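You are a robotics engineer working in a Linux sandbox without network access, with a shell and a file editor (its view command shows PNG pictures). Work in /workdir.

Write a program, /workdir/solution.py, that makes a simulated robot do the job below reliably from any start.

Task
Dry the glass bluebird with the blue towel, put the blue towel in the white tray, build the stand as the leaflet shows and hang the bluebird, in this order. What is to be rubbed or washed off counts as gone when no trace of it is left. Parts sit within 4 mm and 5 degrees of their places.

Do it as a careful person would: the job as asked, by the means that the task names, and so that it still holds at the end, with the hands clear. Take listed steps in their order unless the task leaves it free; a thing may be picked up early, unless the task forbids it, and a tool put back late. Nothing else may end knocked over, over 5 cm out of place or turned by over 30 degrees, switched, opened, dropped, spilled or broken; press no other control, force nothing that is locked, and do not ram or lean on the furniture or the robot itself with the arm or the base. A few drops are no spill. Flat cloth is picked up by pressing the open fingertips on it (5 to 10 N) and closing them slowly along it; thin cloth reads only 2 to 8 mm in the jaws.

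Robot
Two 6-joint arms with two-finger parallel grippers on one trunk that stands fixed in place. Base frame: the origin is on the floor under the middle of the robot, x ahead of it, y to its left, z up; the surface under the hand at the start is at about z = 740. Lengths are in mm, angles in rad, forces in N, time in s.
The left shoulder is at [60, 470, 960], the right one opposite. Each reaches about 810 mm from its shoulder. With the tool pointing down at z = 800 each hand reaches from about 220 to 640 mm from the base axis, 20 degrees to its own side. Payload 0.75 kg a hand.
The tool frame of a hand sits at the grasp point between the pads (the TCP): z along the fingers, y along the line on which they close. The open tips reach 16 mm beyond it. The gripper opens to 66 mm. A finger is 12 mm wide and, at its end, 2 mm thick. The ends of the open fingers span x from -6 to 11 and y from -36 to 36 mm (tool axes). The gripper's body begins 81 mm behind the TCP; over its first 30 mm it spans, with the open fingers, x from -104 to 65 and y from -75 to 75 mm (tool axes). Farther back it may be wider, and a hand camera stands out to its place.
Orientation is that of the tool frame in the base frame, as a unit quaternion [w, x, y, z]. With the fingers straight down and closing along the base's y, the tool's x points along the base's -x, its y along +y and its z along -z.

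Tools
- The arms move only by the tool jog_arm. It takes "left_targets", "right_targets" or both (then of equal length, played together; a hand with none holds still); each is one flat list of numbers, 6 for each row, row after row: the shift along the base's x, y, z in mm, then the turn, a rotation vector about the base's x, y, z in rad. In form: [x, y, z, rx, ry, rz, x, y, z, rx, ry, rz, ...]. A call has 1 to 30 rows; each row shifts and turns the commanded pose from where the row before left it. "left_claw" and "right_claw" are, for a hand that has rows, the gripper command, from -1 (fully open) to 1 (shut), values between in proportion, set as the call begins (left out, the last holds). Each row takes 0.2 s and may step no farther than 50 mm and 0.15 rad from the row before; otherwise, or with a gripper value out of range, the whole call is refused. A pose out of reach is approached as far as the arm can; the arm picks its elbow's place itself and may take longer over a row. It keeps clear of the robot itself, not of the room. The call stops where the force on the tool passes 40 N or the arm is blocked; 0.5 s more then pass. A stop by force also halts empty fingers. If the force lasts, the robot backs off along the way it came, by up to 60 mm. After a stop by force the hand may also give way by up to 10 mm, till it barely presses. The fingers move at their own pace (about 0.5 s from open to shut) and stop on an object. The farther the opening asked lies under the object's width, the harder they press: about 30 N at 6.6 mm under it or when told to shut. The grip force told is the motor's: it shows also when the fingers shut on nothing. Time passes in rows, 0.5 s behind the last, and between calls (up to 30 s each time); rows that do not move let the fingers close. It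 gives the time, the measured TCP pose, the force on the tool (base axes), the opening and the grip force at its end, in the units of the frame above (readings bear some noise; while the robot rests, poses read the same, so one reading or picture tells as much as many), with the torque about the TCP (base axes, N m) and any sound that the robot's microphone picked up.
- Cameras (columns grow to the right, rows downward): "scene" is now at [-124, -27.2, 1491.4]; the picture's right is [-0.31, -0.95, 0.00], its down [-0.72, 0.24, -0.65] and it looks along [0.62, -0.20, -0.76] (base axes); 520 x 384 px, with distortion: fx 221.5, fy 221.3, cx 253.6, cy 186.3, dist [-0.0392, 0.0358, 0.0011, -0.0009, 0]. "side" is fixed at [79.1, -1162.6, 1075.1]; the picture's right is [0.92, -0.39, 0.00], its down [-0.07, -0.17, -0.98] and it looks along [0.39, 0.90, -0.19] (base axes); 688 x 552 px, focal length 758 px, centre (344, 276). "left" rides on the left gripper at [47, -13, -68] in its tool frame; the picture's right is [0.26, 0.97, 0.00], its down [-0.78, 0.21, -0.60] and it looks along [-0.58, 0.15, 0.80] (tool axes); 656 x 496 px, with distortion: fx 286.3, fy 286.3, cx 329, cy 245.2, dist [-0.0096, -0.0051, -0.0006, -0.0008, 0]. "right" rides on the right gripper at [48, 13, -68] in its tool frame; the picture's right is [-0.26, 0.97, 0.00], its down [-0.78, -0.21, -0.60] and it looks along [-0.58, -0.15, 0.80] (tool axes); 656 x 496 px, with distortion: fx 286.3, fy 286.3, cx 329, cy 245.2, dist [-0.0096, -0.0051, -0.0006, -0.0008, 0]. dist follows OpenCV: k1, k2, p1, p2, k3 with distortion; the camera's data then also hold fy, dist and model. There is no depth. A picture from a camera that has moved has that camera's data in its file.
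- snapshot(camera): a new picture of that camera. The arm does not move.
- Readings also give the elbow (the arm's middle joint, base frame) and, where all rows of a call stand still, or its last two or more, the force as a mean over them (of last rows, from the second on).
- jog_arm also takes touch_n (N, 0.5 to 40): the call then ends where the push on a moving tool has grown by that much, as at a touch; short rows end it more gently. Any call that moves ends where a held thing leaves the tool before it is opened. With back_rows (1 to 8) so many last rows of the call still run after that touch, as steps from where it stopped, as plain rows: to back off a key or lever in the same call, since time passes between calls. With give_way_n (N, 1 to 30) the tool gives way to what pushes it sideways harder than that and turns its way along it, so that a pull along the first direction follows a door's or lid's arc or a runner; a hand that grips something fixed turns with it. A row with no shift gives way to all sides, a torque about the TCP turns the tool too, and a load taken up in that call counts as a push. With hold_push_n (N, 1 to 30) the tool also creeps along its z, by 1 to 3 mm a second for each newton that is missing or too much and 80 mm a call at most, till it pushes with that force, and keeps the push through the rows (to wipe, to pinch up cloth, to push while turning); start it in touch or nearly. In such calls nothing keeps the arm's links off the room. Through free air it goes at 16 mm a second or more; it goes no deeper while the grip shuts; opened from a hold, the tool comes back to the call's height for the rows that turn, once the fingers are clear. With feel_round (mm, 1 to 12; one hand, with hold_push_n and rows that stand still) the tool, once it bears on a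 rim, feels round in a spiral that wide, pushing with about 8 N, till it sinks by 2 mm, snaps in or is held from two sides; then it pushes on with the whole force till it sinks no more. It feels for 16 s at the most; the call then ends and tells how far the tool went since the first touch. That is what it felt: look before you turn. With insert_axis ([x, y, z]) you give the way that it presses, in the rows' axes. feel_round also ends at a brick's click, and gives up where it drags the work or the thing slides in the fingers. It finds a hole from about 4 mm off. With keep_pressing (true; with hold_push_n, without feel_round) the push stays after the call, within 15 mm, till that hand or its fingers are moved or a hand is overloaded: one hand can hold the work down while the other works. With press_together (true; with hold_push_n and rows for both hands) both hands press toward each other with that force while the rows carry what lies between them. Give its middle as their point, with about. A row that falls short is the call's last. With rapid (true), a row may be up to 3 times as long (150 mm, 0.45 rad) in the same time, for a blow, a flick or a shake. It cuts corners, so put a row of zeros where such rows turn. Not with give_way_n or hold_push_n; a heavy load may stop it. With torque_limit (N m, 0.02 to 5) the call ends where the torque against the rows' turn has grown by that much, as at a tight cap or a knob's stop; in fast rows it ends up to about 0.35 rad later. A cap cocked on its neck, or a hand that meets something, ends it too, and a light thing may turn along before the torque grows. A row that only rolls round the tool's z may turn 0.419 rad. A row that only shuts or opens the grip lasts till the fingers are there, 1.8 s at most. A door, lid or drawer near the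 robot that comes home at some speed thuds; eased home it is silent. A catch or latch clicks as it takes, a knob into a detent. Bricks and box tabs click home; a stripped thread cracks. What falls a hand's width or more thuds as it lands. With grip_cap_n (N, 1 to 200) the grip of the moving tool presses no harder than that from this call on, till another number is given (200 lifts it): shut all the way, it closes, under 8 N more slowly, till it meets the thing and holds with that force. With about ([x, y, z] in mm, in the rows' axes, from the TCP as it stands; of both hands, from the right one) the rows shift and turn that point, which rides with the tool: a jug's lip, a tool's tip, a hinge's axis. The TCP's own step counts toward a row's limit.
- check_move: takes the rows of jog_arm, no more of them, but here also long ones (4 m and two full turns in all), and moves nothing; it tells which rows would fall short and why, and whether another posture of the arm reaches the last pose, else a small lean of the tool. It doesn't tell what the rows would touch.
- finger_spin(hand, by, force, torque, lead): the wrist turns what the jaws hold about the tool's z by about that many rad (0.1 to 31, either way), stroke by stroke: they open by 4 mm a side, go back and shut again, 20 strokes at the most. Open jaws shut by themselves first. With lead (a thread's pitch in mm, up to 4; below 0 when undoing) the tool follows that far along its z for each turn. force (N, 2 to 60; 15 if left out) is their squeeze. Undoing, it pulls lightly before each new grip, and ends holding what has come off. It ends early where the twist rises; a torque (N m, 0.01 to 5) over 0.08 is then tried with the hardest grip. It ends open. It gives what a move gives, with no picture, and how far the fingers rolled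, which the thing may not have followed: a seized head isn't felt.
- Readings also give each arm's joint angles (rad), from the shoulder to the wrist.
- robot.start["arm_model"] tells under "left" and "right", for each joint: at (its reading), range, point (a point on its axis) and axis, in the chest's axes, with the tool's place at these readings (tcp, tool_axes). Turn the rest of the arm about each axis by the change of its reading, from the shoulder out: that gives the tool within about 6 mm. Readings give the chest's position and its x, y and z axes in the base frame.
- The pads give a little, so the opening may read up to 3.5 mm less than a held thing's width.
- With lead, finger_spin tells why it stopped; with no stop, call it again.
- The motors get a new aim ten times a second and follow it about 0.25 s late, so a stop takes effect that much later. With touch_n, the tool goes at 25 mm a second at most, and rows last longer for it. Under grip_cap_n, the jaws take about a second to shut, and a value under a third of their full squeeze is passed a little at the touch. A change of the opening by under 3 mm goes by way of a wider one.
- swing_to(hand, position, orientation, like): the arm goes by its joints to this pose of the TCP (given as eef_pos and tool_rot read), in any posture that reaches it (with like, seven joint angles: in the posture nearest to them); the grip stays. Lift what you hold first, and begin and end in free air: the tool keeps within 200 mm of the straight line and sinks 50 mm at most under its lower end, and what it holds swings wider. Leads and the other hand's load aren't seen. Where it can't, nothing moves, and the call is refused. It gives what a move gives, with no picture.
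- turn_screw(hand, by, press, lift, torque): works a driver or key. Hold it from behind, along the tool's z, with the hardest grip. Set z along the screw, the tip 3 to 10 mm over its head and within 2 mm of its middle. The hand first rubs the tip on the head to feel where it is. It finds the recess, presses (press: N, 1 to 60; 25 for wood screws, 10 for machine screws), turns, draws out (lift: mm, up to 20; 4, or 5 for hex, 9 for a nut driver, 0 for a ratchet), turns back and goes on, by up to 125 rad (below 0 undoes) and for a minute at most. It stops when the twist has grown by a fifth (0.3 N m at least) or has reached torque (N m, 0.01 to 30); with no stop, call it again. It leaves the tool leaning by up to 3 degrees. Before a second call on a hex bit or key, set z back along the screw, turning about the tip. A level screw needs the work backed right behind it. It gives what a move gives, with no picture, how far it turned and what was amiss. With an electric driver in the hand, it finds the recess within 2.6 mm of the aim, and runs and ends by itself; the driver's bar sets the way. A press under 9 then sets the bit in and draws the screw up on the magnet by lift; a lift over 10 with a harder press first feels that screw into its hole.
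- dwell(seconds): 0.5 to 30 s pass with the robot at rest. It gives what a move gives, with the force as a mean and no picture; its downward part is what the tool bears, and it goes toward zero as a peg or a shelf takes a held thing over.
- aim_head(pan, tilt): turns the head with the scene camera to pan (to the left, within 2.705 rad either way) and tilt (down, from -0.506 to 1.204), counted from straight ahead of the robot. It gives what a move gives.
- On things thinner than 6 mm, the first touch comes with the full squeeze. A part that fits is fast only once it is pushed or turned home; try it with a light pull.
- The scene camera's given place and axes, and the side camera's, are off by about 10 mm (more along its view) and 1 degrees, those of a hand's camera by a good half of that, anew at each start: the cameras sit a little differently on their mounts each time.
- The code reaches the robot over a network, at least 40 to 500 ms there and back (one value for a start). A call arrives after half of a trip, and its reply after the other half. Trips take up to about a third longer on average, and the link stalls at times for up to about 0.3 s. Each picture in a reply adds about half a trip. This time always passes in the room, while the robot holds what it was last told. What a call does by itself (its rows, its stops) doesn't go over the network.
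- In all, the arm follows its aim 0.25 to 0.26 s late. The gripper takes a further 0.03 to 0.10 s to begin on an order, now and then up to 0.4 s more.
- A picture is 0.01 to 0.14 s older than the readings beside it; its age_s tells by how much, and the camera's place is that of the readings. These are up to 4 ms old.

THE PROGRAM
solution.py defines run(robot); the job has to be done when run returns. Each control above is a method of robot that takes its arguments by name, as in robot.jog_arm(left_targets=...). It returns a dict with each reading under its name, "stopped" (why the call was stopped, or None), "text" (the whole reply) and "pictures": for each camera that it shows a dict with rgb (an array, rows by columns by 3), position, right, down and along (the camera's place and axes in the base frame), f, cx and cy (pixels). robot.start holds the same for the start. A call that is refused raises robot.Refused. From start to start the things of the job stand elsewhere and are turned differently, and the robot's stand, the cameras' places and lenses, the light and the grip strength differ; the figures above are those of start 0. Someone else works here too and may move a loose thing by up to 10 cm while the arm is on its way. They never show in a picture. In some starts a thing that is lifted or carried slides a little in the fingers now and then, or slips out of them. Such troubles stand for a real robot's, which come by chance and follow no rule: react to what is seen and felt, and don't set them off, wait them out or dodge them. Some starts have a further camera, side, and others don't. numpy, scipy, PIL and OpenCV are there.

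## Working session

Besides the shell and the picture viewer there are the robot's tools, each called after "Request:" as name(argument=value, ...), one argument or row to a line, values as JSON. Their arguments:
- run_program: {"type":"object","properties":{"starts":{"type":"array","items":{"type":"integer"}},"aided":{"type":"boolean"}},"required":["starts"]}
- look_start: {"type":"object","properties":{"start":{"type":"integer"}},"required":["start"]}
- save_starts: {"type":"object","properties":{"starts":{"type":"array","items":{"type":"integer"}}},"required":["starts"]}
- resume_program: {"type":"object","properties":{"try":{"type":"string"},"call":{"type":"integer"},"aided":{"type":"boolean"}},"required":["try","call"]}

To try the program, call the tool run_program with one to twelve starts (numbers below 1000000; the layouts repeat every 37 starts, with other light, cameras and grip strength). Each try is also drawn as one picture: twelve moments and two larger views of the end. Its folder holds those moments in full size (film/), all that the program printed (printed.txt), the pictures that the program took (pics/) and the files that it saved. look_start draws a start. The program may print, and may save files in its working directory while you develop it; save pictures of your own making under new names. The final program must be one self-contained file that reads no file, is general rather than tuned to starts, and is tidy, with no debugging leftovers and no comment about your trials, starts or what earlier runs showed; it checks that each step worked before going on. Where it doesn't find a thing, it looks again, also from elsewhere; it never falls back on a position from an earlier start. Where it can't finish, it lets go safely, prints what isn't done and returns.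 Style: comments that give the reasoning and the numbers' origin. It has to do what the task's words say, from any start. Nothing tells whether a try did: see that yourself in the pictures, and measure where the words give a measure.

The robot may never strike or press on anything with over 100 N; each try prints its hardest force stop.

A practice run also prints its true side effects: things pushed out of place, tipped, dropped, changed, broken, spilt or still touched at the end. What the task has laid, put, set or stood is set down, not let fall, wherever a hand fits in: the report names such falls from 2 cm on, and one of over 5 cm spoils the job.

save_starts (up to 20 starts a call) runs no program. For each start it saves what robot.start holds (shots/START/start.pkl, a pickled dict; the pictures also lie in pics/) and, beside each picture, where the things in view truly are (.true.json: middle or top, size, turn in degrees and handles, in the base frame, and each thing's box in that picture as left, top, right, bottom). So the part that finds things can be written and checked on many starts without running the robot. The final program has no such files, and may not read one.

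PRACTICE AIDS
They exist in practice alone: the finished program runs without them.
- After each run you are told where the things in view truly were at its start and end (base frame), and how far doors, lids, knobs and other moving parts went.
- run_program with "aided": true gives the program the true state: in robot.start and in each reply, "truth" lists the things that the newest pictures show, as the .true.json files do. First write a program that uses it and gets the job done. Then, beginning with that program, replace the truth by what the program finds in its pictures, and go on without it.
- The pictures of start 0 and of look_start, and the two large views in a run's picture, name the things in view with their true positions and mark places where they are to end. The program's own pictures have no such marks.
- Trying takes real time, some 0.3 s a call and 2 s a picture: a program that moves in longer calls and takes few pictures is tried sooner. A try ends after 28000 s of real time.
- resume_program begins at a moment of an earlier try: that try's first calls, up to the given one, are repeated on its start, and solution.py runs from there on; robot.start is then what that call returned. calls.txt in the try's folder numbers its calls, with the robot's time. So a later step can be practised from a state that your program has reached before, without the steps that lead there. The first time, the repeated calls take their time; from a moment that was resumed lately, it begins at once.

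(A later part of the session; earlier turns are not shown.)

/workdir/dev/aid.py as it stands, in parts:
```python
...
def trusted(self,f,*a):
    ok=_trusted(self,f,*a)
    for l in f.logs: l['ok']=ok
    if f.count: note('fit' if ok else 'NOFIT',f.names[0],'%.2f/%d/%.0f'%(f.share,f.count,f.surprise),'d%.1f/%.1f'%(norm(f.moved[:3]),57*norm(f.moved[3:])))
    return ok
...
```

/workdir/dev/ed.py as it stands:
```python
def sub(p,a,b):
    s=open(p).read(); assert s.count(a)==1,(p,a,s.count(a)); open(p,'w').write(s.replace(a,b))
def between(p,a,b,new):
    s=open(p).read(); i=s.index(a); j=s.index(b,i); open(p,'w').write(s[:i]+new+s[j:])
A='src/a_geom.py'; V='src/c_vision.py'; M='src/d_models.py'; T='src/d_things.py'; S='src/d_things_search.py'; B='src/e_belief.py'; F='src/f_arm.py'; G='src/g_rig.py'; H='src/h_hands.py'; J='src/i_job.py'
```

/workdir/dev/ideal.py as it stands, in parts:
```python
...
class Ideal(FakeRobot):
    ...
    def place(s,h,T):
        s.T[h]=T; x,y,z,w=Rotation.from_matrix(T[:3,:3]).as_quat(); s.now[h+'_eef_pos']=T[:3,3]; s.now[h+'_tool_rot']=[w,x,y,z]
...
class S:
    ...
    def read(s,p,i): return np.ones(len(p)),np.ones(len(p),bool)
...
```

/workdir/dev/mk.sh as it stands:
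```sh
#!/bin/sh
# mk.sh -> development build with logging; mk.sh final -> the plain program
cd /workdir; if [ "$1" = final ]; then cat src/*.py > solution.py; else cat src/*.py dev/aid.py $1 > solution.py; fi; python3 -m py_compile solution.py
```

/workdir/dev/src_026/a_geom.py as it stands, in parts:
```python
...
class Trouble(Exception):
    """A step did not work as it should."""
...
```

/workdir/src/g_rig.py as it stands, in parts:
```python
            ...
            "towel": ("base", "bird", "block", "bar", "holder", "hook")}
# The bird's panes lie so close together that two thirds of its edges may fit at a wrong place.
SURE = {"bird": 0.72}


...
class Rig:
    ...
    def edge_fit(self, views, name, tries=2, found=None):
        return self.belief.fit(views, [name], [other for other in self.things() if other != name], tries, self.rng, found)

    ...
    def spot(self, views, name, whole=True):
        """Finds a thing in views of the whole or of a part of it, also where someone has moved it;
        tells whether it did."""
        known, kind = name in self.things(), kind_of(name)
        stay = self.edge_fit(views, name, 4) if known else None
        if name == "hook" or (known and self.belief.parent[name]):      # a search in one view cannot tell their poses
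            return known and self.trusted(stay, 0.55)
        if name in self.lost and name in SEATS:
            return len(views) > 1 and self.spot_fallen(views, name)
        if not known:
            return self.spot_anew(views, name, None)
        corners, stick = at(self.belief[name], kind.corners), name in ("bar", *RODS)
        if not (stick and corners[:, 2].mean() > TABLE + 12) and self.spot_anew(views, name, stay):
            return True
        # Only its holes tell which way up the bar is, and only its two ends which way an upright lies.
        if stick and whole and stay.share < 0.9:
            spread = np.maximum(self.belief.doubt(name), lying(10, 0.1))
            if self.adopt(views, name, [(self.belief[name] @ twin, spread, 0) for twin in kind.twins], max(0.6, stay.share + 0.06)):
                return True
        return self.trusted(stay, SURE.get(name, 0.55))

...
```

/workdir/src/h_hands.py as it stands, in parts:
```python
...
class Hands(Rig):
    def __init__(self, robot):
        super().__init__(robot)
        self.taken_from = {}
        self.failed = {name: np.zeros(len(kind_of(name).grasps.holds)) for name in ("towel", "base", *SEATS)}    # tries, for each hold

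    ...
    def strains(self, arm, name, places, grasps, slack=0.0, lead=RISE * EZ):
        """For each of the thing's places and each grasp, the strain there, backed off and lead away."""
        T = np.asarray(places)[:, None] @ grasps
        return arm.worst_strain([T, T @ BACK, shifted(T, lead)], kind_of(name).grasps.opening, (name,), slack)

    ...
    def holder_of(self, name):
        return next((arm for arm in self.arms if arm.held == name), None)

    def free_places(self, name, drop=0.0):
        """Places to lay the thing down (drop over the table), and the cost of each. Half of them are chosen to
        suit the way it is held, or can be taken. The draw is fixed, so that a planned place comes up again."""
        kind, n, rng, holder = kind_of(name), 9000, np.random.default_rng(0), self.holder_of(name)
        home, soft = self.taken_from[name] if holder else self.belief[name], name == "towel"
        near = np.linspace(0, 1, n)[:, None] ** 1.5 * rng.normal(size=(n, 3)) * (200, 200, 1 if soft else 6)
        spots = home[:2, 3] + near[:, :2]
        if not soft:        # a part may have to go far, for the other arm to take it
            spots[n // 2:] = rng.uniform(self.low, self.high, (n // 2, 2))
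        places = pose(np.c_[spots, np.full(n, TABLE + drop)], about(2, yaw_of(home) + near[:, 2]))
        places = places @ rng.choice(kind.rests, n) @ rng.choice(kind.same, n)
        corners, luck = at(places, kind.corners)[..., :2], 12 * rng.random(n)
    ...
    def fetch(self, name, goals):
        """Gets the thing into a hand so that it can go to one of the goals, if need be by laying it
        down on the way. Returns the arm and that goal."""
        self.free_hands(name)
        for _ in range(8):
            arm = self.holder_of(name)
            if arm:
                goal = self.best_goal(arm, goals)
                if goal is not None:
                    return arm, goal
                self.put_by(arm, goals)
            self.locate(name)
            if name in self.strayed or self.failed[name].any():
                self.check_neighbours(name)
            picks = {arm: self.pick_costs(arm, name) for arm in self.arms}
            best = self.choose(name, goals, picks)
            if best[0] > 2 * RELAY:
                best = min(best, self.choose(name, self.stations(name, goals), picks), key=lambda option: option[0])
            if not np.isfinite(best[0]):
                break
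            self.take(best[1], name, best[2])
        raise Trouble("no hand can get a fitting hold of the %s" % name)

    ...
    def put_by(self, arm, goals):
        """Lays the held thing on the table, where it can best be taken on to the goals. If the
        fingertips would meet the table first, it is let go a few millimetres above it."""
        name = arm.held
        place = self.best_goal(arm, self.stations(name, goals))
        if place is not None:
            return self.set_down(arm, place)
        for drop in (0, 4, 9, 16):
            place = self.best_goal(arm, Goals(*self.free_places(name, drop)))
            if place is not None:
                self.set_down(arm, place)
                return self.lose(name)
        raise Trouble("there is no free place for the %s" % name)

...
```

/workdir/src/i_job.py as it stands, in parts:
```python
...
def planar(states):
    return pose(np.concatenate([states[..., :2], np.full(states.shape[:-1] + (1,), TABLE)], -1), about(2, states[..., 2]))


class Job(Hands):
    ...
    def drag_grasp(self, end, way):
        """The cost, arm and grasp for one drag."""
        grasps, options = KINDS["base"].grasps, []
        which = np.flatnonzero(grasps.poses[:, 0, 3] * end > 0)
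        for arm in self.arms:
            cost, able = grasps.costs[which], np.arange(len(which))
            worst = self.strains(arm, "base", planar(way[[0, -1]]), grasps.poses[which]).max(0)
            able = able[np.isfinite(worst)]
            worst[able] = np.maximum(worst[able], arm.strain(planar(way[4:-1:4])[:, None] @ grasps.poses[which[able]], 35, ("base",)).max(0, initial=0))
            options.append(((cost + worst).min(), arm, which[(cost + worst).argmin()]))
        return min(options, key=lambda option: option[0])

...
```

```bash
cd /workdir && cat > /tmp/e.py <<'EOF'
exec(open('dev/ed.py').read())
sub(G,'''# The bird's panes lie so close together that two thirds of its edges may fit at a wrong place.
SURE = {"bird": 0.72}
''','''# The share of its edges that tells a thing from a chance fit, where that is more than usual: the bird's
# panes lie so close together that two thirds of them may fit at a wrong place.
SURE = {"bird": 0.72, "hook": 0.55}
''')
sub(G,'''        stay = self.edge_fit(views, name, 4) if known else None
''','''        stay = self.edge_fit(views, name, 4) if known else None
        enough = SURE.get(name, 0.55 if whole else 0.45)       # from close by, one edge lost in a shadow weighs much
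''')
sub(G,'''            return known and self.trusted(stay, 0.55)''','''            return known and self.trusted(stay, enough)''')
sub(G,'''        return self.trusted(stay, SURE.get(name, 0.55))''','''        return self.trusted(stay, enough)''')
sub(J,'''            cost, able = grasps.costs[which], np.arange(len(which))
            worst = self.strains(arm, "base", planar(way[[0, -1]]), grasps.poses[which]).max(0)
            able = able[np.isfinite(worst)]
''','''            cost = grasps.costs[which] + 2 * self.failed["base"][grasps.hold[which]]
            worst = self.strains(arm, "base", planar(way[[0, -1]]), grasps.poses[which]).max(0)
            able = np.isfinite(worst)
''')
sub(H,'''        self.taken_from = {}
''','''        self.taken_from, self.draw = {}, 0
''')
sub(H,'''The draw is fixed, so that a planned place comes up again."""''','''The draw stays the same till it has proved of no use,
        so that a planned place comes up again."""''')
sub(H,'np.random.default_rng(0), self.holder_of(name)','np.random.default_rng(self.draw), self.holder_of(name)')
sub(H,'''        raise Trouble("no hand can get a fitting hold of the %s" % name)''','''        self.draw += 1
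        raise Trouble("no hand can get a fitting hold of the %s" % name)''')
sub(H,'''        raise Trouble("there is no free place for the %s" % name)''','''        self.draw += 1
        raise Trouble("there is no free place for the %s" % name)''')
EOF
python3 /tmp/e.py && sh dev/mk.sh && timeout 500 python3 dev/ideal.py 23; for s in 257 259 274 282; do echo == $s; grep -A4 ' pinch ' runs/027_start$s/trace.txt | grep -E 'press|line' | cut -c1-100|head -6; done; grep -h -A3 'check_hold' runs/027_start*/trace.txt | grep upright | awk '{print $3,$6,$7}' | tr '\n' ';'
```

```text
== layout 23
   clock 623 cpu 69 takes Ltowel Ltowel Lbase Lbase Lbase Rfirst Rsecond Rbar Lhook Lbird stand (362,151;-84)
== 257
   96  18       line miss [ 0.4 -0.4  2.4] F [ 1. -2.  3.] gap 66.0
   97  18       press moved [-0.2  0.5 -1.6] F [  5. -12.  11.]
   99  18       press moved [-0.   0.2  0.1] F [ 4. -9. 11.]
  108  18       line miss [-2.   3.1 -8.7] F [  8. -14.  -8.] gap 1.9
  196  25       line miss [ 1.  -1.7  1. ] F [-1. -2.  9.] gap 66.1
  198  25       press moved [ 0.  -0.2  0. ] F [-0. -1. 14.]
== 259
  132  25       line miss [-0.4 -0.   2.1] F [ 1. -1.  5.] gap 65.8
  134  25       press moved [-0.5  0.1 -0.6] F [ 1. -2. 12.]
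  136  25       press moved [-0.3  0.5  0. ] F [-3.  5. 13.]
  145  25       line miss [-2.   3.5 -8.2] F [ 5. -9. -7.] gap 2.1
  263  33       line miss [1.2 1.5 3.6] F [-5. -6.  7.] gap 65.7
  264  33       press moved [ 0.2  0.1 -0.3] F [ -7. -11.  14.]
== 274
   94  18       line miss [0.6 0.6 3.7] F [-4.  8.  9.] gap 66.0
   96  18       press moved [-0.2  0.1 -0.3] F [-4.  5. 13.]
   97  18       press moved [0. 0. 0.] F [-2.  4. 13.]
  111  18       line miss [-1.5  2.9 -5.7] F [ 2. -4. -8.] gap 2.1
  204  24       line miss [ 0.8 -0.7  1.3] F [ -7. -11.   5.] gap 66.0
  206  24       press moved [ 0.   0.1 -0.2] F [ 1.  2. 14.]
== 282
   85  18       line miss [-2.8  1.   1.6] F [-6.  7. 12.] gap 65.9
   87  18       press moved [-0.1 -0.2 -0.1] F [ 2. -2. 14.]
   89  18       press moved [-0.  -0.1 -0. ] F [ 4. -4. 15.]
   98  18       line miss [-1.   0.2 -1.8] F [ 9. -8. -7.] gap 2.2
  193  25       line miss [-1.  -1.7  2.3] F [-4.  4.  6.] gap 64.3
  195  25       press moved [-0.3 -0.3 -0.5] F [ 2. -2. 13.]
fit 0.93/99/0 d1.9/0.3;fit 0.90/101/0 d0.7/0.2;fit 0.88/92/0 d0.9/0.4;fit 0.94/104/0 d1.0/0.2;fit 0.97/114/0 d1.3/0.3;fit 0.86/87/1 d6.4/2.5;fit 0.96/113/3 d2.3/1.1;fit 0.98/101/3 d3.7/2.2;fit 0.95/100/2 d1.0/1.2;fit 0.91/106/2 d5.3/1.5;fit 0.94/108/0 d1.1/0.6;fit 0.94/97/0 d0.7/0.2;fit 0.94/98/1 d2.1/0.2;fit 0.90/113/0 d2.3/0.6;fit 0.89/108/1 d2.6/0.0;fit 0.90/104/0 d4.0/1.6;fit 0.92/110/2 d2.1/1.0;fit 0.87/107/1 d2.5/0.0;fit 0.93/105/0 d0.5/0.2;fit 0.92/111/3 d7.3/1.5;fit 1.00/109/4 d6.7/1.0;fit 0.85/116/0 d1.2/0.5;fit 0.83/112/1 d0.7/0.7;fit 0.91/116/1 d1.1/0.5;fit 0.83/115/1 d2.2/0.7;fit 0.89/114/0 d0.9/0.2;fit 0.96/108/1 d2.5/0.1;fit 0.90/105/0 d3.9/1.6;fit 0.97/113/2 d3.9/0.6;fit 0.89/54/1 d3.4/0.5;fit 0.90/82/0 d2.4/0.5;fit 0.90/113/1 d1.7/0.1;fit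 0.87/78/0 d4.3/2.0;fit 0.99/111/0 d1.9/0.9;fit 0.90/119/0 d0.2/0.0;fit 0.92/110/0 d0.4/0.2;fit 0.99/109/1 d1.8/0.4;fit 0.98/111/2 d1.5/1.4;fit 0.81/113/1 d4.1/1.2;fit 0.89/107/0 d1.8/0.8;fit 0.89/114/1 d5.3/1.6;fit 0.97/110/4 d4.4/1.2;fit 0.82/118/1 d7.9/3.0;fit 0.89/112/1 d3.9/1.0;fit 0.81/116/1 d4.4/2.8;fit 0.98/112/3 d2.8/2.4;fit 0.79/97/1 d5.0/2.4;fit 0.84/105/0 d1.5/0.9;fit 0.80/106/0 d1.0/0.2;fit 0.93/120/1 d1.0/0.5;
```

Request:
run_program(
  starts=[264,265,266,267,269,270,271,273,275,276,277,278],
)

```text
start 264: the program ran to its end; ended at 824 s after 371 calls; force stops 0; side effects: none; picture: runs/028_start264/film.png
truly, at the start (base frame, mm): blue towel middle [383.0, 50.0, 748.0], its own corners [[316.0, 131.0, 746.0], [316.0, -32.0, 750.0], [455.0, -21.0, 748.0], [455.0, 121.0, 755.0]], 83% lying open; glass bluebird middle [491.0, 220.0, 787.0], turned -90.0 degrees; dish top [380.0, -206.0, 744.0], turned -93.0 degrees; slate stand base middle [528.0, 19.0, 757.0], turned -84.0 degrees; brass upright middle [595.0, -180.0, 847.0], turned -90.0 degrees; brass upright middle [595.0, -230.0, 847.0], turned -90.0 degrees; oak cross bar middle [531.0, -217.0, 748.0], turned -115.0 degrees; brass hook middle [590.0, -390.0, 746.0], turned 43.0 degrees; white tray middle [380.0, -206.0, 752.0], turned -93.0 degrees
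truly, at the end (base frame, mm): blue towel middle [381.0, -214.0, 760.0], its own corners [[313.0, -275.0, 779.0], [433.0, -282.0, 755.0], [433.0, -159.0, 795.0], [354.0, -144.0, 775.0]], 46% lying open; glass bluebird middle [401.0, 22.0, 867.0], turned -93.0 degrees; dish top [380.0, -206.0, 744.0], turned -93.0 degrees; slate stand base middle [434.0, 20.0, 757.0], turned -89.0 degrees; brass upright middle [434.0, -55.0, 847.0], turned -58.0 degrees; brass upright middle [432.0, 94.0, 847.0], turned -120.0 degrees; oak cross bar middle [432.0, 19.0, 938.0], turned -89.0 degrees; brass hook middle [414.0, 19.0, 943.0], turned -89.0 degrees; heart case middle [375.0, -555.0, 748.0], turned -90.0 degrees; wax pot middle [470.0, -555.0, 748.0], turned -90.0 degrees; mailer left inner wall middle [440.0, -683.0, 741.0], turned to 0.0 degrees (shut 90.0, open 0.0); mailer left wall top middle [440.0, -723.0, 741.0], turned to 0.0 degrees (shut 90.0, open 0.0); mailer left front ear middle [344.0, -779.0, 741.0], turned to -0.0 degrees (shut 90.0, open 0.0); mailer left outer wall middle [440.0, -764.0, 741.0], turned to -0.0 degrees (shut 90.0, open 0.0); buffer middle [560.0, -555.0, 748.0], turned -90.0 degrees
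truly, parts that move: mailer left inner wall turns from 90 (shut) to 0 (open) degrees: 0 at the start, 0 to 0 on the way, 0 at the end; mailer left wall top turns from 90 (shut) to 0 (open) degrees: 0 at the start, 0 to 0 on the way, 0 at the end; mailer left front ear turns from 90 (shut) to 0 (open) degrees: -0 at the start, -0 to -0 on the way, -0 at the end; mailer left outer wall turns from 90 (shut) to 0 (open) degrees: -0 at the start, -0 to -0 on the way, -0 at the end; mailer left back ear turns from 90 (shut) to 0 (open) degrees: 0 at the start, 0 to 0 on the way, 0 at the end
Trouble: the base is not where it was
clock 824.3 looks 96

start 265: the program ran to its end; ended at 878 s after 399 calls; force stops 0; side effects: none; picture: runs/028_start265/film.png
truly, at the start (base frame, mm): blue towel middle [383.0, 50.0, 748.0], its own corners [[316.0, 131.0, 746.0], [316.0, -32.0, 750.0], [455.0, -21.0, 748.0], [455.0, 121.0, 755.0]], 83% lying open; glass bluebird middle [491.0, 220.0, 787.0], turned -90.0 degrees; dish top [378.0, -231.0, 744.0], turned -85.0 degrees; slate stand base middle [562.0, 15.0, 757.0], turned 51.0 degrees; brass upright middle [595.0, -180.0, 847.0], turned -90.0 degrees; brass upright middle [595.0, -230.0, 847.0], turned -90.0 degrees; oak cross bar middle [701.0, -303.0, 748.0], turned 39.0 degrees; brass hook middle [519.0, -162.0, 746.0], turned -89.0 degrees; mailer left front ear middle [344.0, -779.0, 741.0], turned to -0.0 degrees (shut 90.0, open 0.0); mailer left inner wall middle [440.0, -683.0, 741.0], turned to 0.0 degrees (shut 90.0, open 0.0); mailer left wall top middle [440.0, -723.0, 741.0], turned to 0.0 degrees (shut 90.0, open 0.0); mailer left outer wall middle [440.0, -764.0, 741.0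], turned to -0.0 degrees (shut 90.0, open 0.0); heart case middle [375.0, -555.0, 748.0], turned -90.0 degrees; wax pot middle [470.0, -555.0, 748.0], turned -90.0 degrees; mailer front wall middle [343.0, -900.0, 741.0], turned to -0.0 degrees (shut 90.0, open 0.0); mailer left back ear middle [535.0, -779.0, 741.0], turned to 0.0 degrees (shut 90.0, open 0.0)
truly, at the end (base frame, mm): blue towel middle [376.0, -218.0, 756.0], its own corners [[432.0, -280.0, 768.0], [433.0, -148.0, 758.0], [310.0, -162.0, 755.0], [316.0, -281.0, 757.0]], 56% lying open; glass bluebird middle [425.0, 10.0, 867.0], turned 163.0 degrees; dish top [378.0, -231.0, 744.0], turned -85.0 degrees; slate stand base middle [412.0, -21.0, 757.0], turned 165.0 degrees; brass upright middle [340.0, -1.0, 847.0], turned -59.0 degrees; brass upright middle [485.0, -40.0, 847.0], turned -134.0 degrees; oak cross bar middle [413.0, -19.0, 938.0], turned -15.0 degrees; brass hook middle [418.0, -2.0, 943.0], turned 165.0 degrees; heart case middle [375.0, -555.0, 748.0], turned -90.0 degrees; wax pot middle [470.0, -555.0, 748.0], turned -90.0 degrees; mailer left inner wall middle [440.0, -683.0, 741.0], turned to 0.0 degrees (shut 90.0, open 0.0); mailer left wall top middle [440.0, -723.0, 741.0], turned to 0.0 degrees (shut 90.0, open 0.0); mailer left front ear middle [344.0, -779.0, 741.0], turned to -0.0 degrees (shut 90.0, open 0.0); mailer left outer wall middle [440.0, -764.0, 741.0], turned to -0.0 degrees (shut 90.0, open 0.0); buffer middle [560.0, -555.0, 748.0], turned -90.0 degrees; mailer left back ear middle [535.0, -779.0, 741.0], turned to 0.0 degrees (shut 90.0, open 0.0)
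truly, parts that move: mailer left front ear turns from 90 (shut) to 0 (open) degrees: -0 at the start, -0 to -0 on the way, -0 at the end; mailer left inner wall turns from 90 (shut) to 0 (open) degrees: 0 at the start, 0 to 0 on the way, 0 at the end; mailer left wall top turns from 90 (shut) to 0 (open) degrees: 0 at the start, 0 to 0 on the way, 0 at the end; mailer left outer wall turns from 90 (shut) to 0 (open) degrees: -0 at the start, -0 to -0 on the way, -0 at the end; mailer front wall turns from 90 (shut) to 0 (open) degrees: -0 at the start, -0 to -0 on the way, -0 at the end; mailer left back ear turns from 90 (shut) to 0 (open) degrees: 0 at the start, 0 to 0 on the way, 0 at the end
Trouble: the base is not where it was
clock 878.4 looks 102

start 266: the program ran to its end; ended at 846 s after 406 calls; force stops 0; side effects: none; picture: runs/028_start266/film.png
truly, at the start (base frame, mm): blue towel middle [383.0, 0.0, 748.0], its own corners [[316.0, 81.0, 746.0], [316.0, -82.0, 750.0], [455.0, -71.0, 748.0], [455.0, 71.0, 755.0]], 83% lying open; glass bluebird middle [491.0, 170.0, 787.0], turned -90.0 degrees; dish top [387.0, -297.0, 744.0], turned -77.0 degrees; slate stand base middle [536.0, -29.0, 757.0], turned -78.0 degrees; brass upright middle [595.0, -230.0, 847.0], turned -90.0 degrees; brass upright middle [595.0, -280.0, 847.0], turned -90.0 degrees; oak cross bar middle [533.0, -296.0, 748.0], turned -79.0 degrees; brass hook middle [638.0, -357.0, 765.0], turned -95.0 degrees; mailer left front ear middle [344.0, -829.0, 741.0], turned to -0.0 degrees (shut 90.0, open 0.0); heart case middle [375.0, -605.0, 748.0], turned -90.0 degrees; mailer left inner wall middle [440.0, -733.0, 741.0], turned to 0.0 degrees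 (shut 90.0, open 0.0); mailer left wall top middle [440.0, -773.0, 741.0], turned to 0.0 degrees (shut 90.0, open 0.0); mailer left outer wall middle [440.0, -814.0, 741.0], turned to -0.0 degrees (shut 90.0, open 0.0); wax pot middle [470.0, -605.0, 748.0], turned -90.0 degrees; mailer front wall middle [343.0, -950.0, 741.0], turned to -0.0 degrees (shut 90.0, open 0.0); mailer left back ear middle [535.0, -829.0, 741.0], turned to 0.0 degrees (shut 90.0, open 0.0)
truly, at the end (base frame, mm): blue towel middle [393.0, -309.0, 756.0], its own corners [[311.0, -265.0, 750.0], [337.0, -381.0, 758.0], [470.0, -362.0, 750.0], [445.0, -236.0, 757.0]], 63% lying open; glass bluebird middle [399.0, -40.0, 867.0], turned -123.0 degrees; dish top [387.0, -297.0, 744.0], turned -77.0 degrees; slate stand base middle [426.0, -59.0, 757.0], turned -121.0 degrees; brass upright middle [387.0, -123.0, 847.0], turned -42.0 degrees; brass upright middle [463.0, 6.0, 847.0], turned -132.0 degrees; oak cross bar middle [424.0, -58.0, 938.0], turned -120.0 degrees; brass hook middle [408.0, -49.0, 943.0], turned -120.0 degrees; heart case middle [375.0, -605.0, 748.0], turned -90.0 degrees; wax pot middle [470.0, -605.0, 748.0], turned -90.0 degrees; mailer left inner wall middle [440.0, -733.0, 741.0], turned to 0.0 degrees (shut 90.0, open 0.0); mailer left wall top middle [440.0, -773.0, 741.0], turned to 0.0 degrees (shut 90.0, open 0.0); buffer middle [560.0, -605.0, 748.0], turned -90.0 degrees; mailer left front ear middle [344.0, -829.0, 741.0], turned to -0.0 degrees (shut 90.0, open 0.0); white tray middle [387.0, -297.0, 752.0], turned -77.0 degrees; mailer left outer wall middle [440.0, -814.0, 741.0], turned to -0.0 degrees (shut 90.0, open 0.0)
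truly, parts that move: mailer left front ear turns from 90 (shut) to 0 (open) degrees: -0 at the start, -0 to -0 on the way, -0 at the end; mailer left inner wall turns from 90 (shut) to 0 (open) degrees: 0 at the start, 0 to 0 on the way, 0 at the end; mailer left wall top turns from 90 (shut) to 0 (open) degrees: 0 at the start, 0 to 0 on the way, 0 at the end; mailer left outer wall turns from 90 (shut) to 0 (open) degrees: -0 at the start, -0 to -0 on the way, -0 at the end; mailer front wall turns from 90 (shut) to 0 (open) degrees: -0 at the start, -0 to -0 on the way, -0 at the end; mailer left back ear turns from 90 (shut) to 0 (open) degrees: 0 at the start, 0 to 0 on the way, 0 at the end; mailer left lid wing turns from 90 (shut) to 0 (open) degrees: 0 at the start, 0 to 0 on the way, 0 at the end
clock 846.4 looks 105

start 267: the program ran to its end; ended at 736 s after 367 calls; force stops 0; side effects: none; picture: runs/028_start267/film.png
truly, at the start (base frame, mm): blue towel middle [333.0, 0.0, 748.0], its own corners [[266.0, 81.0, 746.0], [266.0, -82.0, 750.0], [405.0, -70.0, 748.0], [405.0, 71.0, 755.0]], 83% lying open; glass bluebird middle [441.0, 170.0, 787.0], turned -90.0 degrees; dish top [378.0, -306.0, 744.0], turned 116.0 degrees; slate stand base middle [498.0, -11.0, 757.0], turned 115.0 degrees; brass upright middle [545.0, -230.0, 847.0], turned -90.0 degrees; brass upright middle [545.0, -280.0, 847.0], turned -90.0 degrees; oak cross bar middle [663.0, -372.0, 748.0], turned 84.0 degrees; brass hook middle [579.0, -229.0, 746.0], turned -154.0 degrees; mailer left inner wall middle [390.0, -733.0, 741.0], turned to 0.0 degrees (shut 90.0, open 0.0); mailer left wall top middle [390.0, -773.0, 741.0], turned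 to 0.0 degrees (shut 90.0, open 0.0); mailer left front ear middle [295.0, -828.0, 741.0], turned to -0.0 degrees (shut 90.0, open 0.0); heart case middle [325.0, -605.0, 748.0], turned -90.0 degrees; mailer left outer wall middle [390.0, -814.0, 741.0], turned to -0.0 degrees (shut 90.0, open 0.0); wax pot middle [420.0, -605.0, 748.0], turned -90.0 degrees; mailer left back ear middle [485.0, -828.0, 741.0], turned to 0.0 degrees (shut 90.0, open 0.0); buffer middle [510.0, -605.0, 748.0], turned -90.0 degrees
truly, at the end (base frame, mm): blue towel middle [379.0, -312.0, 757.0], its own corners [[310.0, -270.0, 768.0], [350.0, -387.0, 771.0], [456.0, -339.0, 763.0], [401.0, -240.0, 762.0]], 51% lying open; glass bluebird middle [426.0, -29.0, 867.0], turned 169.0 degrees; dish top [378.0, -306.0, 744.0], turned 116.0 degrees; slate stand base middle [416.0, -62.0, 757.0], turned 171.0 degrees; brass upright middle [343.0, -49.0, 847.0], turned -54.0 degrees; brass upright middle [491.0, -73.0, 847.0], turned -140.0 degrees; oak cross bar middle [418.0, -60.0, 938.0], turned -9.0 degrees; brass hook middle [421.0, -42.0, 943.0], turned 171.0 degrees; heart case middle [325.0, -605.0, 748.0], turned -90.0 degrees; wax pot middle [420.0, -605.0, 748.0], turned -90.0 degrees; mailer left inner wall middle [390.0, -733.0, 741.0], turned to 0.0 degrees (shut 90.0, open 0.0); buffer middle [510.0, -605.0, 748.0], turned -90.0 degrees; mailer left wall top middle [390.0, -773.0, 741.0], turned to 0.0 degrees (shut 90.0, open 0.0); mailer left front ear middle [295.0, -828.0, 741.0], turned to -0.0 degrees (shut 90.0, open 0.0); white tray middle [378.0, -306.0, 752.0], turned 116.0 degrees; mailer left outer wall middle [390.0, -814.0, 741.0], turned to -0.0 degrees (shut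 90.0, open 0.0)
truly, parts that move: mailer left inner wall turns from 90 (shut) to 0 (open) degrees: 0 at the start, 0 to 0 on the way, 0 at the end; mailer left wall top turns from 90 (shut) to 0 (open) degrees: 0 at the start, 0 to 0 on the way, 0 at the end; mailer left front ear turns from 90 (shut) to 0 (open) degrees: -0 at the start, -0 to -0 on the way, -0 at the end; mailer left outer wall turns from 90 (shut) to 0 (open) degrees: -0 at the start, -0 to -0 on the way, -0 at the end; mailer left back ear turns from 90 (shut) to 0 (open) degrees: 0 at the start, 0 to 0 on the way, 0 at the end; light switch rocker turns from -7 (shut) to 7 (open) degrees: 7 at the start, 7 to 7 on the way, 7 at the end; mailer left lid wing turns from 90 (shut) to 0 (open) degrees: 0 at the start, 0 to 0 on the way, 0 at the end
clock 735.6 looks 95

start 269: the program ran to its end; ended at 804 s after 405 calls; force stops 0; side effects: none; picture: runs/028_start269/film.png
truly, at the start (base frame, mm): blue towel middle [383.0, 100.0, 748.0], its own corners [[316.0, 181.0, 746.0], [316.0, 18.0, 750.0], [455.0, 29.0, 748.0], [455.0, 171.0, 755.0]], 83% lying open; glass bluebird middle [491.0, 270.0, 787.0], turned -90.0 degrees; dish top [384.0, -171.0, 744.0], turned -92.0 degrees; slate stand base middle [533.0, 81.0, 757.0], turned 81.0 degrees; brass upright middle [595.0, -130.0, 847.0], turned -90.0 degrees; brass upright middle [595.0, -180.0, 847.0], turned -90.0 degrees; oak cross bar middle [524.0, -289.0, 748.0], turned 107.0 degrees; brass hook middle [536.0, -240.0, 754.0], turned -107.0 degrees; mailer left front ear middle [344.0, -729.0, 741.0], turned to -0.0 degrees (shut 90.0, open 0.0); mailer left wall top middle [440.0, -673.0,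 741.0], turned to 0.0 degrees (shut 90.0, open 0.0); mailer left outer wall middle [440.0, -714.0, 741.0], turned to -0.0 degrees (shut 90.0, open 0.0); mailer left inner wall middle [440.0, -633.0, 741.0], turned to 0.0 degrees (shut 90.0, open 0.0); heart case middle [375.0, -505.0, 748.0], turned -90.0 degrees; mailer front wall middle [343.0, -850.0, 741.0], turned to -0.0 degrees (shut 90.0, open 0.0); mailer left back ear middle [535.0, -729.0, 741.0], turned to 0.0 degrees (shut 90.0, open 0.0); mailer middle [440.0, -850.0, 741.0], turned -90.0 degrees
truly, at the end (base frame, mm): blue towel middle [362.0, -179.0, 756.0], its own corners [[427.0, -155.0, 755.0], [304.0, -112.0, 773.0], [333.0, -248.0, 780.0], [411.0, -230.0, 761.0]], 45% lying open; glass bluebird middle [427.0, 27.0, 867.0], turned 177.0 degrees; dish top [384.0, -171.0, 744.0], turned -92.0 degrees; slate stand base middle [425.0, -6.0, 757.0], turned 179.0 degrees; brass upright middle [350.0, -4.0, 847.0], turned -46.0 degrees; brass upright middle [500.0, -6.0, 847.0], turned -134.0 degrees; oak cross bar middle [425.0, -4.0, 938.0], turned -1.0 degrees; brass hook middle [425.0, 15.0, 943.0], turned 179.0 degrees; heart case middle [375.0, -505.0, 748.0], turned -90.0 degrees; mailer left inner wall middle [440.0, -633.0, 741.0], turned to 0.0 degrees (shut 90.0, open 0.0); mailer left front ear middle [344.0, -729.0, 741.0], turned to -0.0 degrees (shut 90.0, open 0.0); wax pot middle [470.0, -505.0, 748.0], turned -90.0 degrees; mailer left wall top middle [440.0, -673.0, 741.0], turned to 0.0 degrees (shut 90.0, open 0.0); mailer left outer wall middle [440.0, -714.0, 741.0], turned to -0.0 degrees (shut 90.0, open 0.0); buffer middle [560.0, -505.0, 748.0], turned -90.0 degrees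; mailer front wall middle [343.0, -850.0, 741.0], turned to -0.0 degrees (shut 90.0, open 0.0)
truly, parts that move: mailer left front ear turns from 90 (shut) to 0 (open) degrees: -0 at the start, -0 to -0 on the way, -0 at the end; mailer left wall top turns from 90 (shut) to 0 (open) degrees: 0 at the start, 0 to 0 on the way, 0 at the end; mailer left outer wall turns from 90 (shut) to 0 (open) degrees: -0 at the start, -0 to -0 on the way, -0 at the end; mailer left inner wall turns from 90 (shut) to 0 (open) degrees: 0 at the start, 0 to 0 on the way, 0 at the end; mailer front wall turns from 90 (shut) to 0 (open) degrees: -0 at the start, -0 to -0 on the way, -0 at the end; mailer left back ear turns from 90 (shut) to 0 (open) degrees: 0 at the start, 0 to 0 on the way, 0 at the end
Trouble: the base is not where it was
clock 804.5 looks 104

start 270: the program ran to its end; ended at 1678 s after 776 calls; force stops 0; side effects: none; picture: runs/028_start270/film.png
truly, at the start (base frame, mm): blue towel middle [333.0, 100.0, 748.0], its own corners [[266.0, 181.0, 746.0], [266.0, 18.0, 750.0], [405.0, 29.0, 748.0], [405.0, 171.0, 755.0]], 83% lying open; glass bluebird middle [441.0, 270.0, 787.0], turned -90.0 degrees; dish top [363.0, -166.0, 744.0], turned 87.0 degrees; slate stand base middle [479.0, 89.0, 757.0], turned -99.0 degrees; brass upright middle [545.0, -130.0, 847.0], turned -90.0 degrees; brass upright middle [545.0, -180.0, 847.0], turned -90.0 degrees; oak cross bar middle [498.0, -154.0, 748.0], turned 90.0 degrees; brass hook middle [481.0, -316.0, 746.0], turned -14.0 degrees; mailer left wall top middle [390.0, -673.0, 741.0], turned to 0.0 degrees (shut 90.0, open 0.0); mailer left inner wall middle [390.0, -633.0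, 741.0], turned to 0.0 degrees (shut 90.0, open 0.0); mailer left outer wall middle [390.0, -714.0, 741.0], turned to -0.0 degrees (shut 90.0, open 0.0); mailer left front ear middle [294.0, -729.0, 741.0], turned to -0.0 degrees (shut 90.0, open 0.0); mailer left back ear middle [485.0, -729.0, 741.0], turned to 0.0 degrees (shut 90.0, open 0.0); heart case middle [325.0, -505.0, 748.0], turned -90.0 degrees; wax pot middle [420.0, -505.0, 748.0], turned -90.0 degrees; mailer middle [390.0, -850.0, 741.0], turned -90.0 degrees
truly, at the end (base frame, mm): blue towel middle [359.0, -162.0, 756.0], its own corners [[406.0, -244.0, 767.0], [408.0, -89.0, 771.0], [299.0, -99.0, 752.0], [288.0, -204.0, 770.0]], 61% lying open; glass bluebird middle [449.0, 97.0, 868.0], turned -101.0 degrees; dish top [363.0, -166.0, 744.0], turned 87.0 degrees; slate stand base middle [479.0, 89.0, 757.0], turned -99.0 degrees; brass upright middle [466.0, 15.0, 847.0], turned -9.0 degrees; brass upright middle [491.0, 163.0, 847.0], turned -102.0 degrees; oak cross bar middle [478.0, 89.0, 938.0], turned 81.0 degrees; brass hook middle [460.0, 92.0, 943.0], turned -99.0 degrees; heart case middle [325.0, -505.0, 748.0], turned -90.0 degrees; wax pot middle [420.0, -505.0, 748.0], turned -90.0 degrees; mailer left inner wall middle [390.0, -633.0, 741.0], turned to 0.0 degrees (shut 90.0, open 0.0); mailer left wall top middle [390.0, -673.0, 741.0], turned to 0.0 degrees (shut 90.0, open 0.0); mailer left front ear middle [294.0, -729.0, 741.0], turned to -0.0 degrees (shut 90.0, open 0.0); mailer left outer wall middle [390.0, -714.0, 741.0], turned to -0.0 degrees (shut 90.0, open 0.0); buffer middle [510.0, -505.0, 748.0], turned -90.0 degrees; mailer left back ear middle [485.0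, -729.0, 741.0], turned to 0.0 degrees (shut 90.0, open 0.0)
truly, parts that move: mailer left wall top turns from 90 (shut) to 0 (open) degrees: 0 at the start, 0 to 0 on the way, 0 at the end; mailer left inner wall turns from 90 (shut) to 0 (open) degrees: 0 at the start, 0 to 0 on the way, 0 at the end; mailer left outer wall turns from 90 (shut) to 0 (open) degrees: -0 at the start, -0 to -0 on the way, -0 at the end; mailer left front ear turns from 90 (shut) to 0 (open) degrees: -0 at the start, -0 to -0 on the way, -0 at the end; mailer left back ear turns from 90 (shut) to 0 (open) degrees: 0 at the start, 0 to 0 on the way, 0 at the end; mailer left lid wing turns from 90 (shut) to 0 (open) degrees: 0 at the start, 0 to 0 on the way, 0 at the end; mailer back wall turns from 90 (shut) to 0 (open) degrees: -0 at the start, -0 to -0 on the way, -0 at the end; light switch rocker turns from -7 (shut) to 7 (open) degrees: 7 at the start, 7 to 7 on the way, 7 at the end
Trouble: not found: tray
Trouble: not found: tray
Trouble: not found: tray
Trouble: not found: tray
Trouble: not found: tray
Trouble: the towel is not where it was
clock 1677.7 looks 267

start 271: the program ran to its end; ended at 734 s after 362 calls; force stops 0; side effects: none; picture: runs/028_start271/film.png
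truly, at the start (base frame, mm): blue towel middle [333.0, 0.0, 748.0], its own corners [[266.0, 81.0, 746.0], [266.0, -82.0, 750.0], [405.0, -71.0, 748.0], [405.0, 71.0, 755.0]], 83% lying open; glass bluebird middle [441.0, 170.0, 787.0], turned -90.0 degrees; dish top [349.0, -280.0, 744.0], turned -96.0 degrees; slate stand base middle [471.0, -8.0, 757.0], turned -90.0 degrees; brass upright middle [545.0, -230.0, 847.0], turned -90.0 degrees; brass upright middle [545.0, -280.0, 847.0], turned -90.0 degrees; oak cross bar middle [571.0, -416.0, 748.0], turned 27.0 degrees; brass hook middle [483.0, -273.0, 746.0], turned -45.0 degrees; white tray middle [349.0, -280.0, 752.0], turned -96.0 degrees; bluebird stand leaflet middle [695.0, -34.0, 873.0], turned -83.0 degrees
truly, at the end (base frame, mm): blue towel middle [360.0, -277.0, 759.0], its own corners [[316.0, -335.0, 789.0], [402.0, -353.0, 765.0], [396.0, -220.0, 799.0], [346.0, -211.0, 770.0]], 40% lying open; glass bluebird middle [438.0, -5.0, 867.0], turned -92.0 degrees; dish top [349.0, -280.0, 744.0], turned -96.0 degrees; slate stand base middle [471.0, -8.0, 757.0], turned -90.0 degrees; brass upright middle [471.0, -83.0, 847.0], turned -76.0 degrees; brass upright middle [471.0, 67.0, 847.0], turned -75.0 degrees; oak cross bar middle [470.0, -8.0, 938.0], turned 90.0 degrees; brass hook middle [452.0, -8.0, 943.0], turned -90.0 degrees; heart case middle [325.0, -605.0, 748.0], turned -90.0 degrees; wax pot middle [420.0, -605.0, 748.0], turned -90.0 degrees; mailer left inner wall middle [390.0, -733.0, 741.0], turned to 0.0 degrees (shut 90.0, open 0.0); buffer middle [510.0, -605.0, 748.0], turned -90.0 degrees; mailer left wall top middle [390.0, -773.0, 741.0], turned to 0.0 degrees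 (shut 90.0, open 0.0); mailer left front ear middle [294.0, -829.0, 741.0], turned to -0.0 degrees (shut 90.0, open 0.0); mailer left outer wall middle [390.0, -814.0, 741.0], turned to -0.0 degrees (shut 90.0, open 0.0); white tray middle [349.0, -280.0, 752.0], turned -96.0 degrees
truly, parts that move: mailer left inner wall turns from 90 (shut) to 0 (open) degrees: 0 at the start, 0 to 0 on the way, 0 at the end; mailer left wall top turns from 90 (shut) to 0 (open) degrees: 0 at the start, 0 to 0 on the way, 0 at the end; mailer left outer wall turns from 90 (shut) to 0 (open) degrees: -0 at the start, -0 to -0 on the way, -0 at the end; mailer left front ear turns from 90 (shut) to 0 (open) degrees: -0 at the start, -0 to -0 on the way, -0 at the end; light switch rocker turns from -7 (shut) to 7 (open) degrees: 7 at the start, 7 to 7 on the way, 7 at the end; mailer left lid wing turns from 90 (shut) to 0 (open) degrees: 0 at the start, 0 to 0 on the way, 0 at the end; mailer left back ear turns from 90 (shut) to 0 (open) degrees: 0 at the start, 0 to 0 on the way, 0 at the end
Trouble: the jaws read 0.0 mm on the hook
clock 734.0 looks 96

start 273: the program ran to its end; ended at 754 s after 345 calls; force stops 0; side effects: none; picture: runs/028_start273/film.png
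truly, at the start (base frame, mm): blue towel middle [333.0, -50.0, 748.0], its own corners [[266.0, 31.0, 746.0], [266.0, -132.0, 750.0], [405.0, -120.0, 748.0], [405.0, 21.0, 755.0]], 83% lying open; glass bluebird middle [441.0, 120.0, 787.0], turned -90.0 degrees; dish top [345.0, -330.0, 744.0], turned -93.0 degrees; slate stand base middle [528.0, -52.0, 757.0], turned -68.0 degrees; brass upright middle [545.0, -280.0, 847.0], turned -90.0 degrees; brass upright middle [545.0, -330.0, 847.0], turned -90.0 degrees; oak cross bar middle [497.0, -368.0, 748.0], turned -90.0 degrees; brass hook middle [551.0, -242.0, 746.0], turned -98.0 degrees; heart case middle [325.0, -655.0, 748.0], turned -90.0 degrees; mailer left inner wall middle [390.0, -783.0, 741.0], turned to 0.0 degrees (shut 90.0, open 0.0); mailer left wall top middle [390.0, -823.0, 741.0], turned to 0.0 degrees (shut 90.0, open 0.0); mailer left front ear middle [295.0, -878.0, 741.0], turned to -0.0 degrees (shut 90.0, open 0.0); mailer left outer wall middle [390.0, -864.0, 741.0], turned to -0.0 degrees (shut 90.0, open 0.0); wax pot middle [420.0, -655.0, 748.0], turned -90.0 degrees; mailer left back ear middle [485.0, -878.0, 741.0], turned to 0.0 degrees (shut 90.0, open 0.0); buffer middle [510.0, -655.0, 748.0], turned -90.0 degrees
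truly, at the end (base frame, mm): blue towel middle [361.0, -318.0, 759.0], its own corners [[341.0, -244.0, 784.0], [333.0, -321.0, 763.0], [340.0, -389.0, 763.0], [407.0, -359.0, 779.0]], 35% lying open; glass bluebird middle [355.0, -61.0, 867.0], turned -131.0 degrees; dish top [345.0, -330.0, 744.0], turned -93.0 degrees; slate stand base middle [379.0, -86.0, 757.0], turned -130.0 degrees; brass upright middle [330.0, -143.0, 847.0], turned -25.0 degrees; brass upright middle [426.0, -28.0, 847.0], turned -143.0 degrees; oak cross bar middle [377.0, -84.0, 938.0], turned -130.0 degrees; brass hook middle [363.0, -72.0, 943.0], turned -130.0 degrees; heart case middle [325.0, -655.0, 748.0], turned -90.0 degrees; wax pot middle [420.0, -655.0, 748.0], turned -90.0 degrees; white tray middle [345.0, -330.0, 752.0], turned -93.0 degrees; buffer middle [510.0, -655.0, 748.0], turned -90.0 degrees; mailer left inner wall middle [390.0, -783.0, 741.0], turned to 0.0 degrees (shut 90.0, open 0.0); mailer left wall top middle [390.0, -823.0, 741.0], turned to 0.0 degrees (shut 90.0, open 0.0); mailer left front ear middle [295.0, -878.0, 741.0], turned to -0.0 degrees (shut 90.0, open 0.0); mailer left outer wall middle [390.0, -864.0, 741.0], turned to -0.0 degrees (shut 90.0, open 0.0)
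truly, parts that move: mailer left inner wall turns from 90 (shut) to 0 (open) degrees: 0 at the start, 0 to 0 on the way, 0 at the end; mailer left wall top turns from 90 (shut) to 0 (open) degrees: 0 at the start, 0 to 0 on the way, 0 at the end; mailer left front ear turns from 90 (shut) to 0 (open) degrees: -0 at the start, -0 to -0 on the way, -0 at the end; mailer left outer wall turns from 90 (shut) to 0 (open) degrees: -0 at the start, -0 to -0 on the way, -0 at the end; mailer left back ear turns from 90 (shut) to 0 (open) degrees: 0 at the start, 0 to 0 on the way, 0 at the end
clock 754.4 looks 88

start 275: the program ran to its end; ended at 977 s after 463 calls; force stops 0; side effects: none; picture: runs/028_start275/film.png
truly, at the start (base frame, mm): blue towel middle [383.0, 50.0, 748.0], its own corners [[316.0, 131.0, 746.0], [316.0, -32.0, 750.0], [455.0, -21.0, 748.0], [455.0, 121.0, 755.0]], 83% lying open; glass bluebird middle [491.0, 220.0, 787.0], turned -90.0 degrees; dish top [382.0, -206.0, 744.0], turned -84.0 degrees; slate stand base middle [548.0, 9.0, 757.0], turned 90.0 degrees; brass upright middle [595.0, -180.0, 847.0], turned -90.0 degrees; brass upright middle [595.0, -230.0, 847.0], turned -90.0 degrees; oak cross bar middle [372.0, -63.0, 748.0], turned 5.0 degrees; brass hook middle [552.0, -186.0, 746.0], turned 91.0 degrees; mailer left outer wall middle [440.0, -764.0, 741.0], turned to -0.0 degrees (shut 90.0, open 0.0); mailer left wall top middle [440.0, -723.0, 741.0], turned to 0.0 degrees (shut 90.0, open 0.0); mailer left front ear middle [344.0, -779.0, 741.0], turned to -0.0 degrees (shut 90.0, open 0.0); mailer left inner wall middle [440.0, -683.0, 741.0], turned to 0.0 degrees (shut 90.0, open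 0.0); mailer left back ear middle [535.0, -779.0, 741.0], turned to 0.0 degrees (shut 90.0, open 0.0); mailer middle [440.0, -900.0, 741.0], turned -90.0 degrees; mailer front wall middle [343.0, -900.0, 741.0], turned to -0.0 degrees (shut 90.0, open 0.0); mailer back wall middle [536.0, -900.0, 741.0], turned to -0.0 degrees (shut 90.0, open 0.0)
truly, at the end (base frame, mm): blue towel middle [380.0, -211.0, 757.0], its own corners [[450.0, -258.0, 747.0], [430.0, -144.0, 782.0], [314.0, -162.0, 761.0], [325.0, -277.0, 777.0]], 55% lying open; glass bluebird middle [452.0, 67.0, 867.0], turned 156.0 degrees; dish top [382.0, -206.0, 744.0], turned -84.0 degrees; slate stand base middle [434.0, 37.0, 757.0], turned 158.0 degrees; brass upright middle [366.0, 67.0, 847.0], turned -124.0 degrees; brass upright middle [504.0, 10.0, 847.0], turned -65.0 degrees; oak cross bar middle [436.0, 40.0, 938.0], turned -23.0 degrees; brass hook middle [443.0, 56.0, 943.0], turned 157.0 degrees; heart case middle [375.0, -555.0, 748.0], turned -90.0 degrees; wax pot middle [470.0, -555.0, 748.0], turned -90.0 degrees; mailer left inner wall middle [440.0, -683.0, 741.0], turned to 0.0 degrees (shut 90.0, open 0.0); mailer left wall top middle [440.0, -723.0, 741.0], turned to 0.0 degrees (shut 90.0, open 0.0); mailer left front ear middle [344.0, -779.0, 741.0], turned to -0.0 degrees (shut 90.0, open 0.0); mailer left outer wall middle [440.0, -764.0, 741.0], turned to -0.0 degrees (shut 90.0, open 0.0); buffer middle [560.0, -555.0, 748.0], turned -90.0 degrees
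truly, parts that move: mailer left outer wall turns from 90 (shut) to 0 (open) degrees: -0 at the start, -0 to -0 on the way, -0 at the end; mailer left wall top turns from 90 (shut) to 0 (open) degrees: 0 at the start, 0 to 0 on the way, 0 at the end; mailer left front ear turns from 90 (shut) to 0 (open) degrees: -0 at the start, -0 to -0 on the way, -0 at the end; mailer left inner wall turns from 90 (shut) to 0 (open) degrees: 0 at the start, 0 to 0 on the way, 0 at the end; mailer left back ear turns from 90 (shut) to 0 (open) degrees: 0 at the start, 0 to 0 on the way, 0 at the end; mailer front wall turns from 90 (shut) to 0 (open) degrees: -0 at the start, -0 to -0 on the way, -0 at the end; mailer back wall turns from 90 (shut) to 0 (open) degrees: -0 at the start, -0 to -0 on the way, -0 at the end; light switch rocker turns from -7 (shut) to 7 (open) degrees: 7 at the start, 7 to 7 on the way, 7 at the end
Trouble: the bar is not where it was
Trouble: the hook and the bar could not be seen together
Trouble: the hook and the bar could not be seen together
Trouble: the hook and the bar could not be seen together
clock 976.5 looks 122

start 276: the program ran to its end; ended at 728 s after 368 calls; force stops 0; side effects: none; picture: runs/028_start276/film.png
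truly, at the start (base frame, mm): blue towel middle [333.0, -50.0, 748.0], its own corners [[266.0, 31.0, 746.0], [266.0, -132.0, 750.0], [405.0, -121.0, 748.0], [405.0, 21.0, 755.0]], 83% lying open; glass bluebird middle [441.0, 120.0, 787.0], turned -90.0 degrees; dish top [340.0, -359.0, 744.0], turned -85.0 degrees; slate stand base middle [496.0, -60.0, 757.0], turned 105.0 degrees; brass upright middle [545.0, -280.0, 847.0], turned -90.0 degrees; brass upright middle [545.0, -330.0, 847.0], turned -90.0 degrees; oak cross bar middle [491.0, -383.0, 748.0], turned -85.0 degrees; brass hook middle [538.0, -506.0, 746.0], turned -23.0 degrees; white tray middle [340.0, -359.0, 752.0], turned -85.0 degrees; bluebird stand leaflet middle [707.0, -52.0, 873.0], turned -94.0 degrees; wax pot middle [420.0, -655.0, 748.0], turned -90.0 degrees; buffer middle [510.0, -655.0, 748.0], turned -90.0 degrees; heart case middle [325.0, -655.0, 748.0], turned -90.0 degrees
truly, at the end (base frame, mm): blue towel middle [342.0, -360.0, 762.0], its own corners [[292.0, -295.0, 768.0], [314.0, -423.0, 765.0], [405.0, -407.0, 774.0], [400.0, -319.0, 763.0]], 41% lying open; glass bluebird middle [403.0, -81.0, 867.0], turned 169.0 degrees; dish top [340.0, -359.0, 744.0], turned -85.0 degrees; slate stand base middle [393.0, -114.0, 757.0], turned 169.0 degrees; brass upright middle [319.0, -99.0, 847.0], turned -52.0 degrees; brass upright middle [467.0, -127.0, 847.0], turned -146.0 degrees; oak cross bar middle [393.0, -111.0, 938.0], turned 169.0 degrees; brass hook middle [397.0, -93.0, 943.0], turned 169.0 degrees; heart case middle [325.0, -655.0, 748.0], turned -90.0 degrees; wax pot middle [420.0, -655.0, 748.0], turned -90.0 degrees; white tray middle [340.0, -359.0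, 752.0], turned -85.0 degrees; buffer middle [510.0, -655.0, 748.0], turned -90.0 degrees; mailer left inner wall middle [390.0, -783.0, 741.0], turned to 0.0 degrees (shut 90.0, open 0.0); mailer left wall top middle [390.0, -823.0, 741.0], turned to 0.0 degrees (shut 90.0, open 0.0); mailer left front ear middle [294.0, -879.0, 741.0], turned to -0.0 degrees (shut 90.0, open 0.0); mailer left outer wall middle [390.0, -864.0, 741.0], turned to -0.0 degrees (shut 90.0, open 0.0)
truly, parts that move: mailer left inner wall turns from 90 (shut) to 0 (open) degrees: 0 at the start, 0 to 0 on the way, 0 at the end; mailer left wall top turns from 90 (shut) to 0 (open) degrees: 0 at the start, 0 to 0 on the way, 0 at the end; mailer left outer wall turns from 90 (shut) to 0 (open) degrees: -0 at the start, -0 to -0 on the way, -0 at the end; mailer left front ear turns from 90 (shut) to 0 (open) degrees: -0 at the start, -0 to -0 on the way, -0 at the end; mailer left back ear turns from 90 (shut) to 0 (open) degrees: 0 at the start, 0 to 0 on the way, 0 at the end; mailer left lid wing turns from 90 (shut) to 0 (open) degrees: 0 at the start, 0 to 0 on the way, 0 at the end
clock 728.2 looks 96

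start 277: the program ran to its end; ended at 880 s after 365 calls; force stops 0; side effects: none; picture: runs/028_start277/film.png
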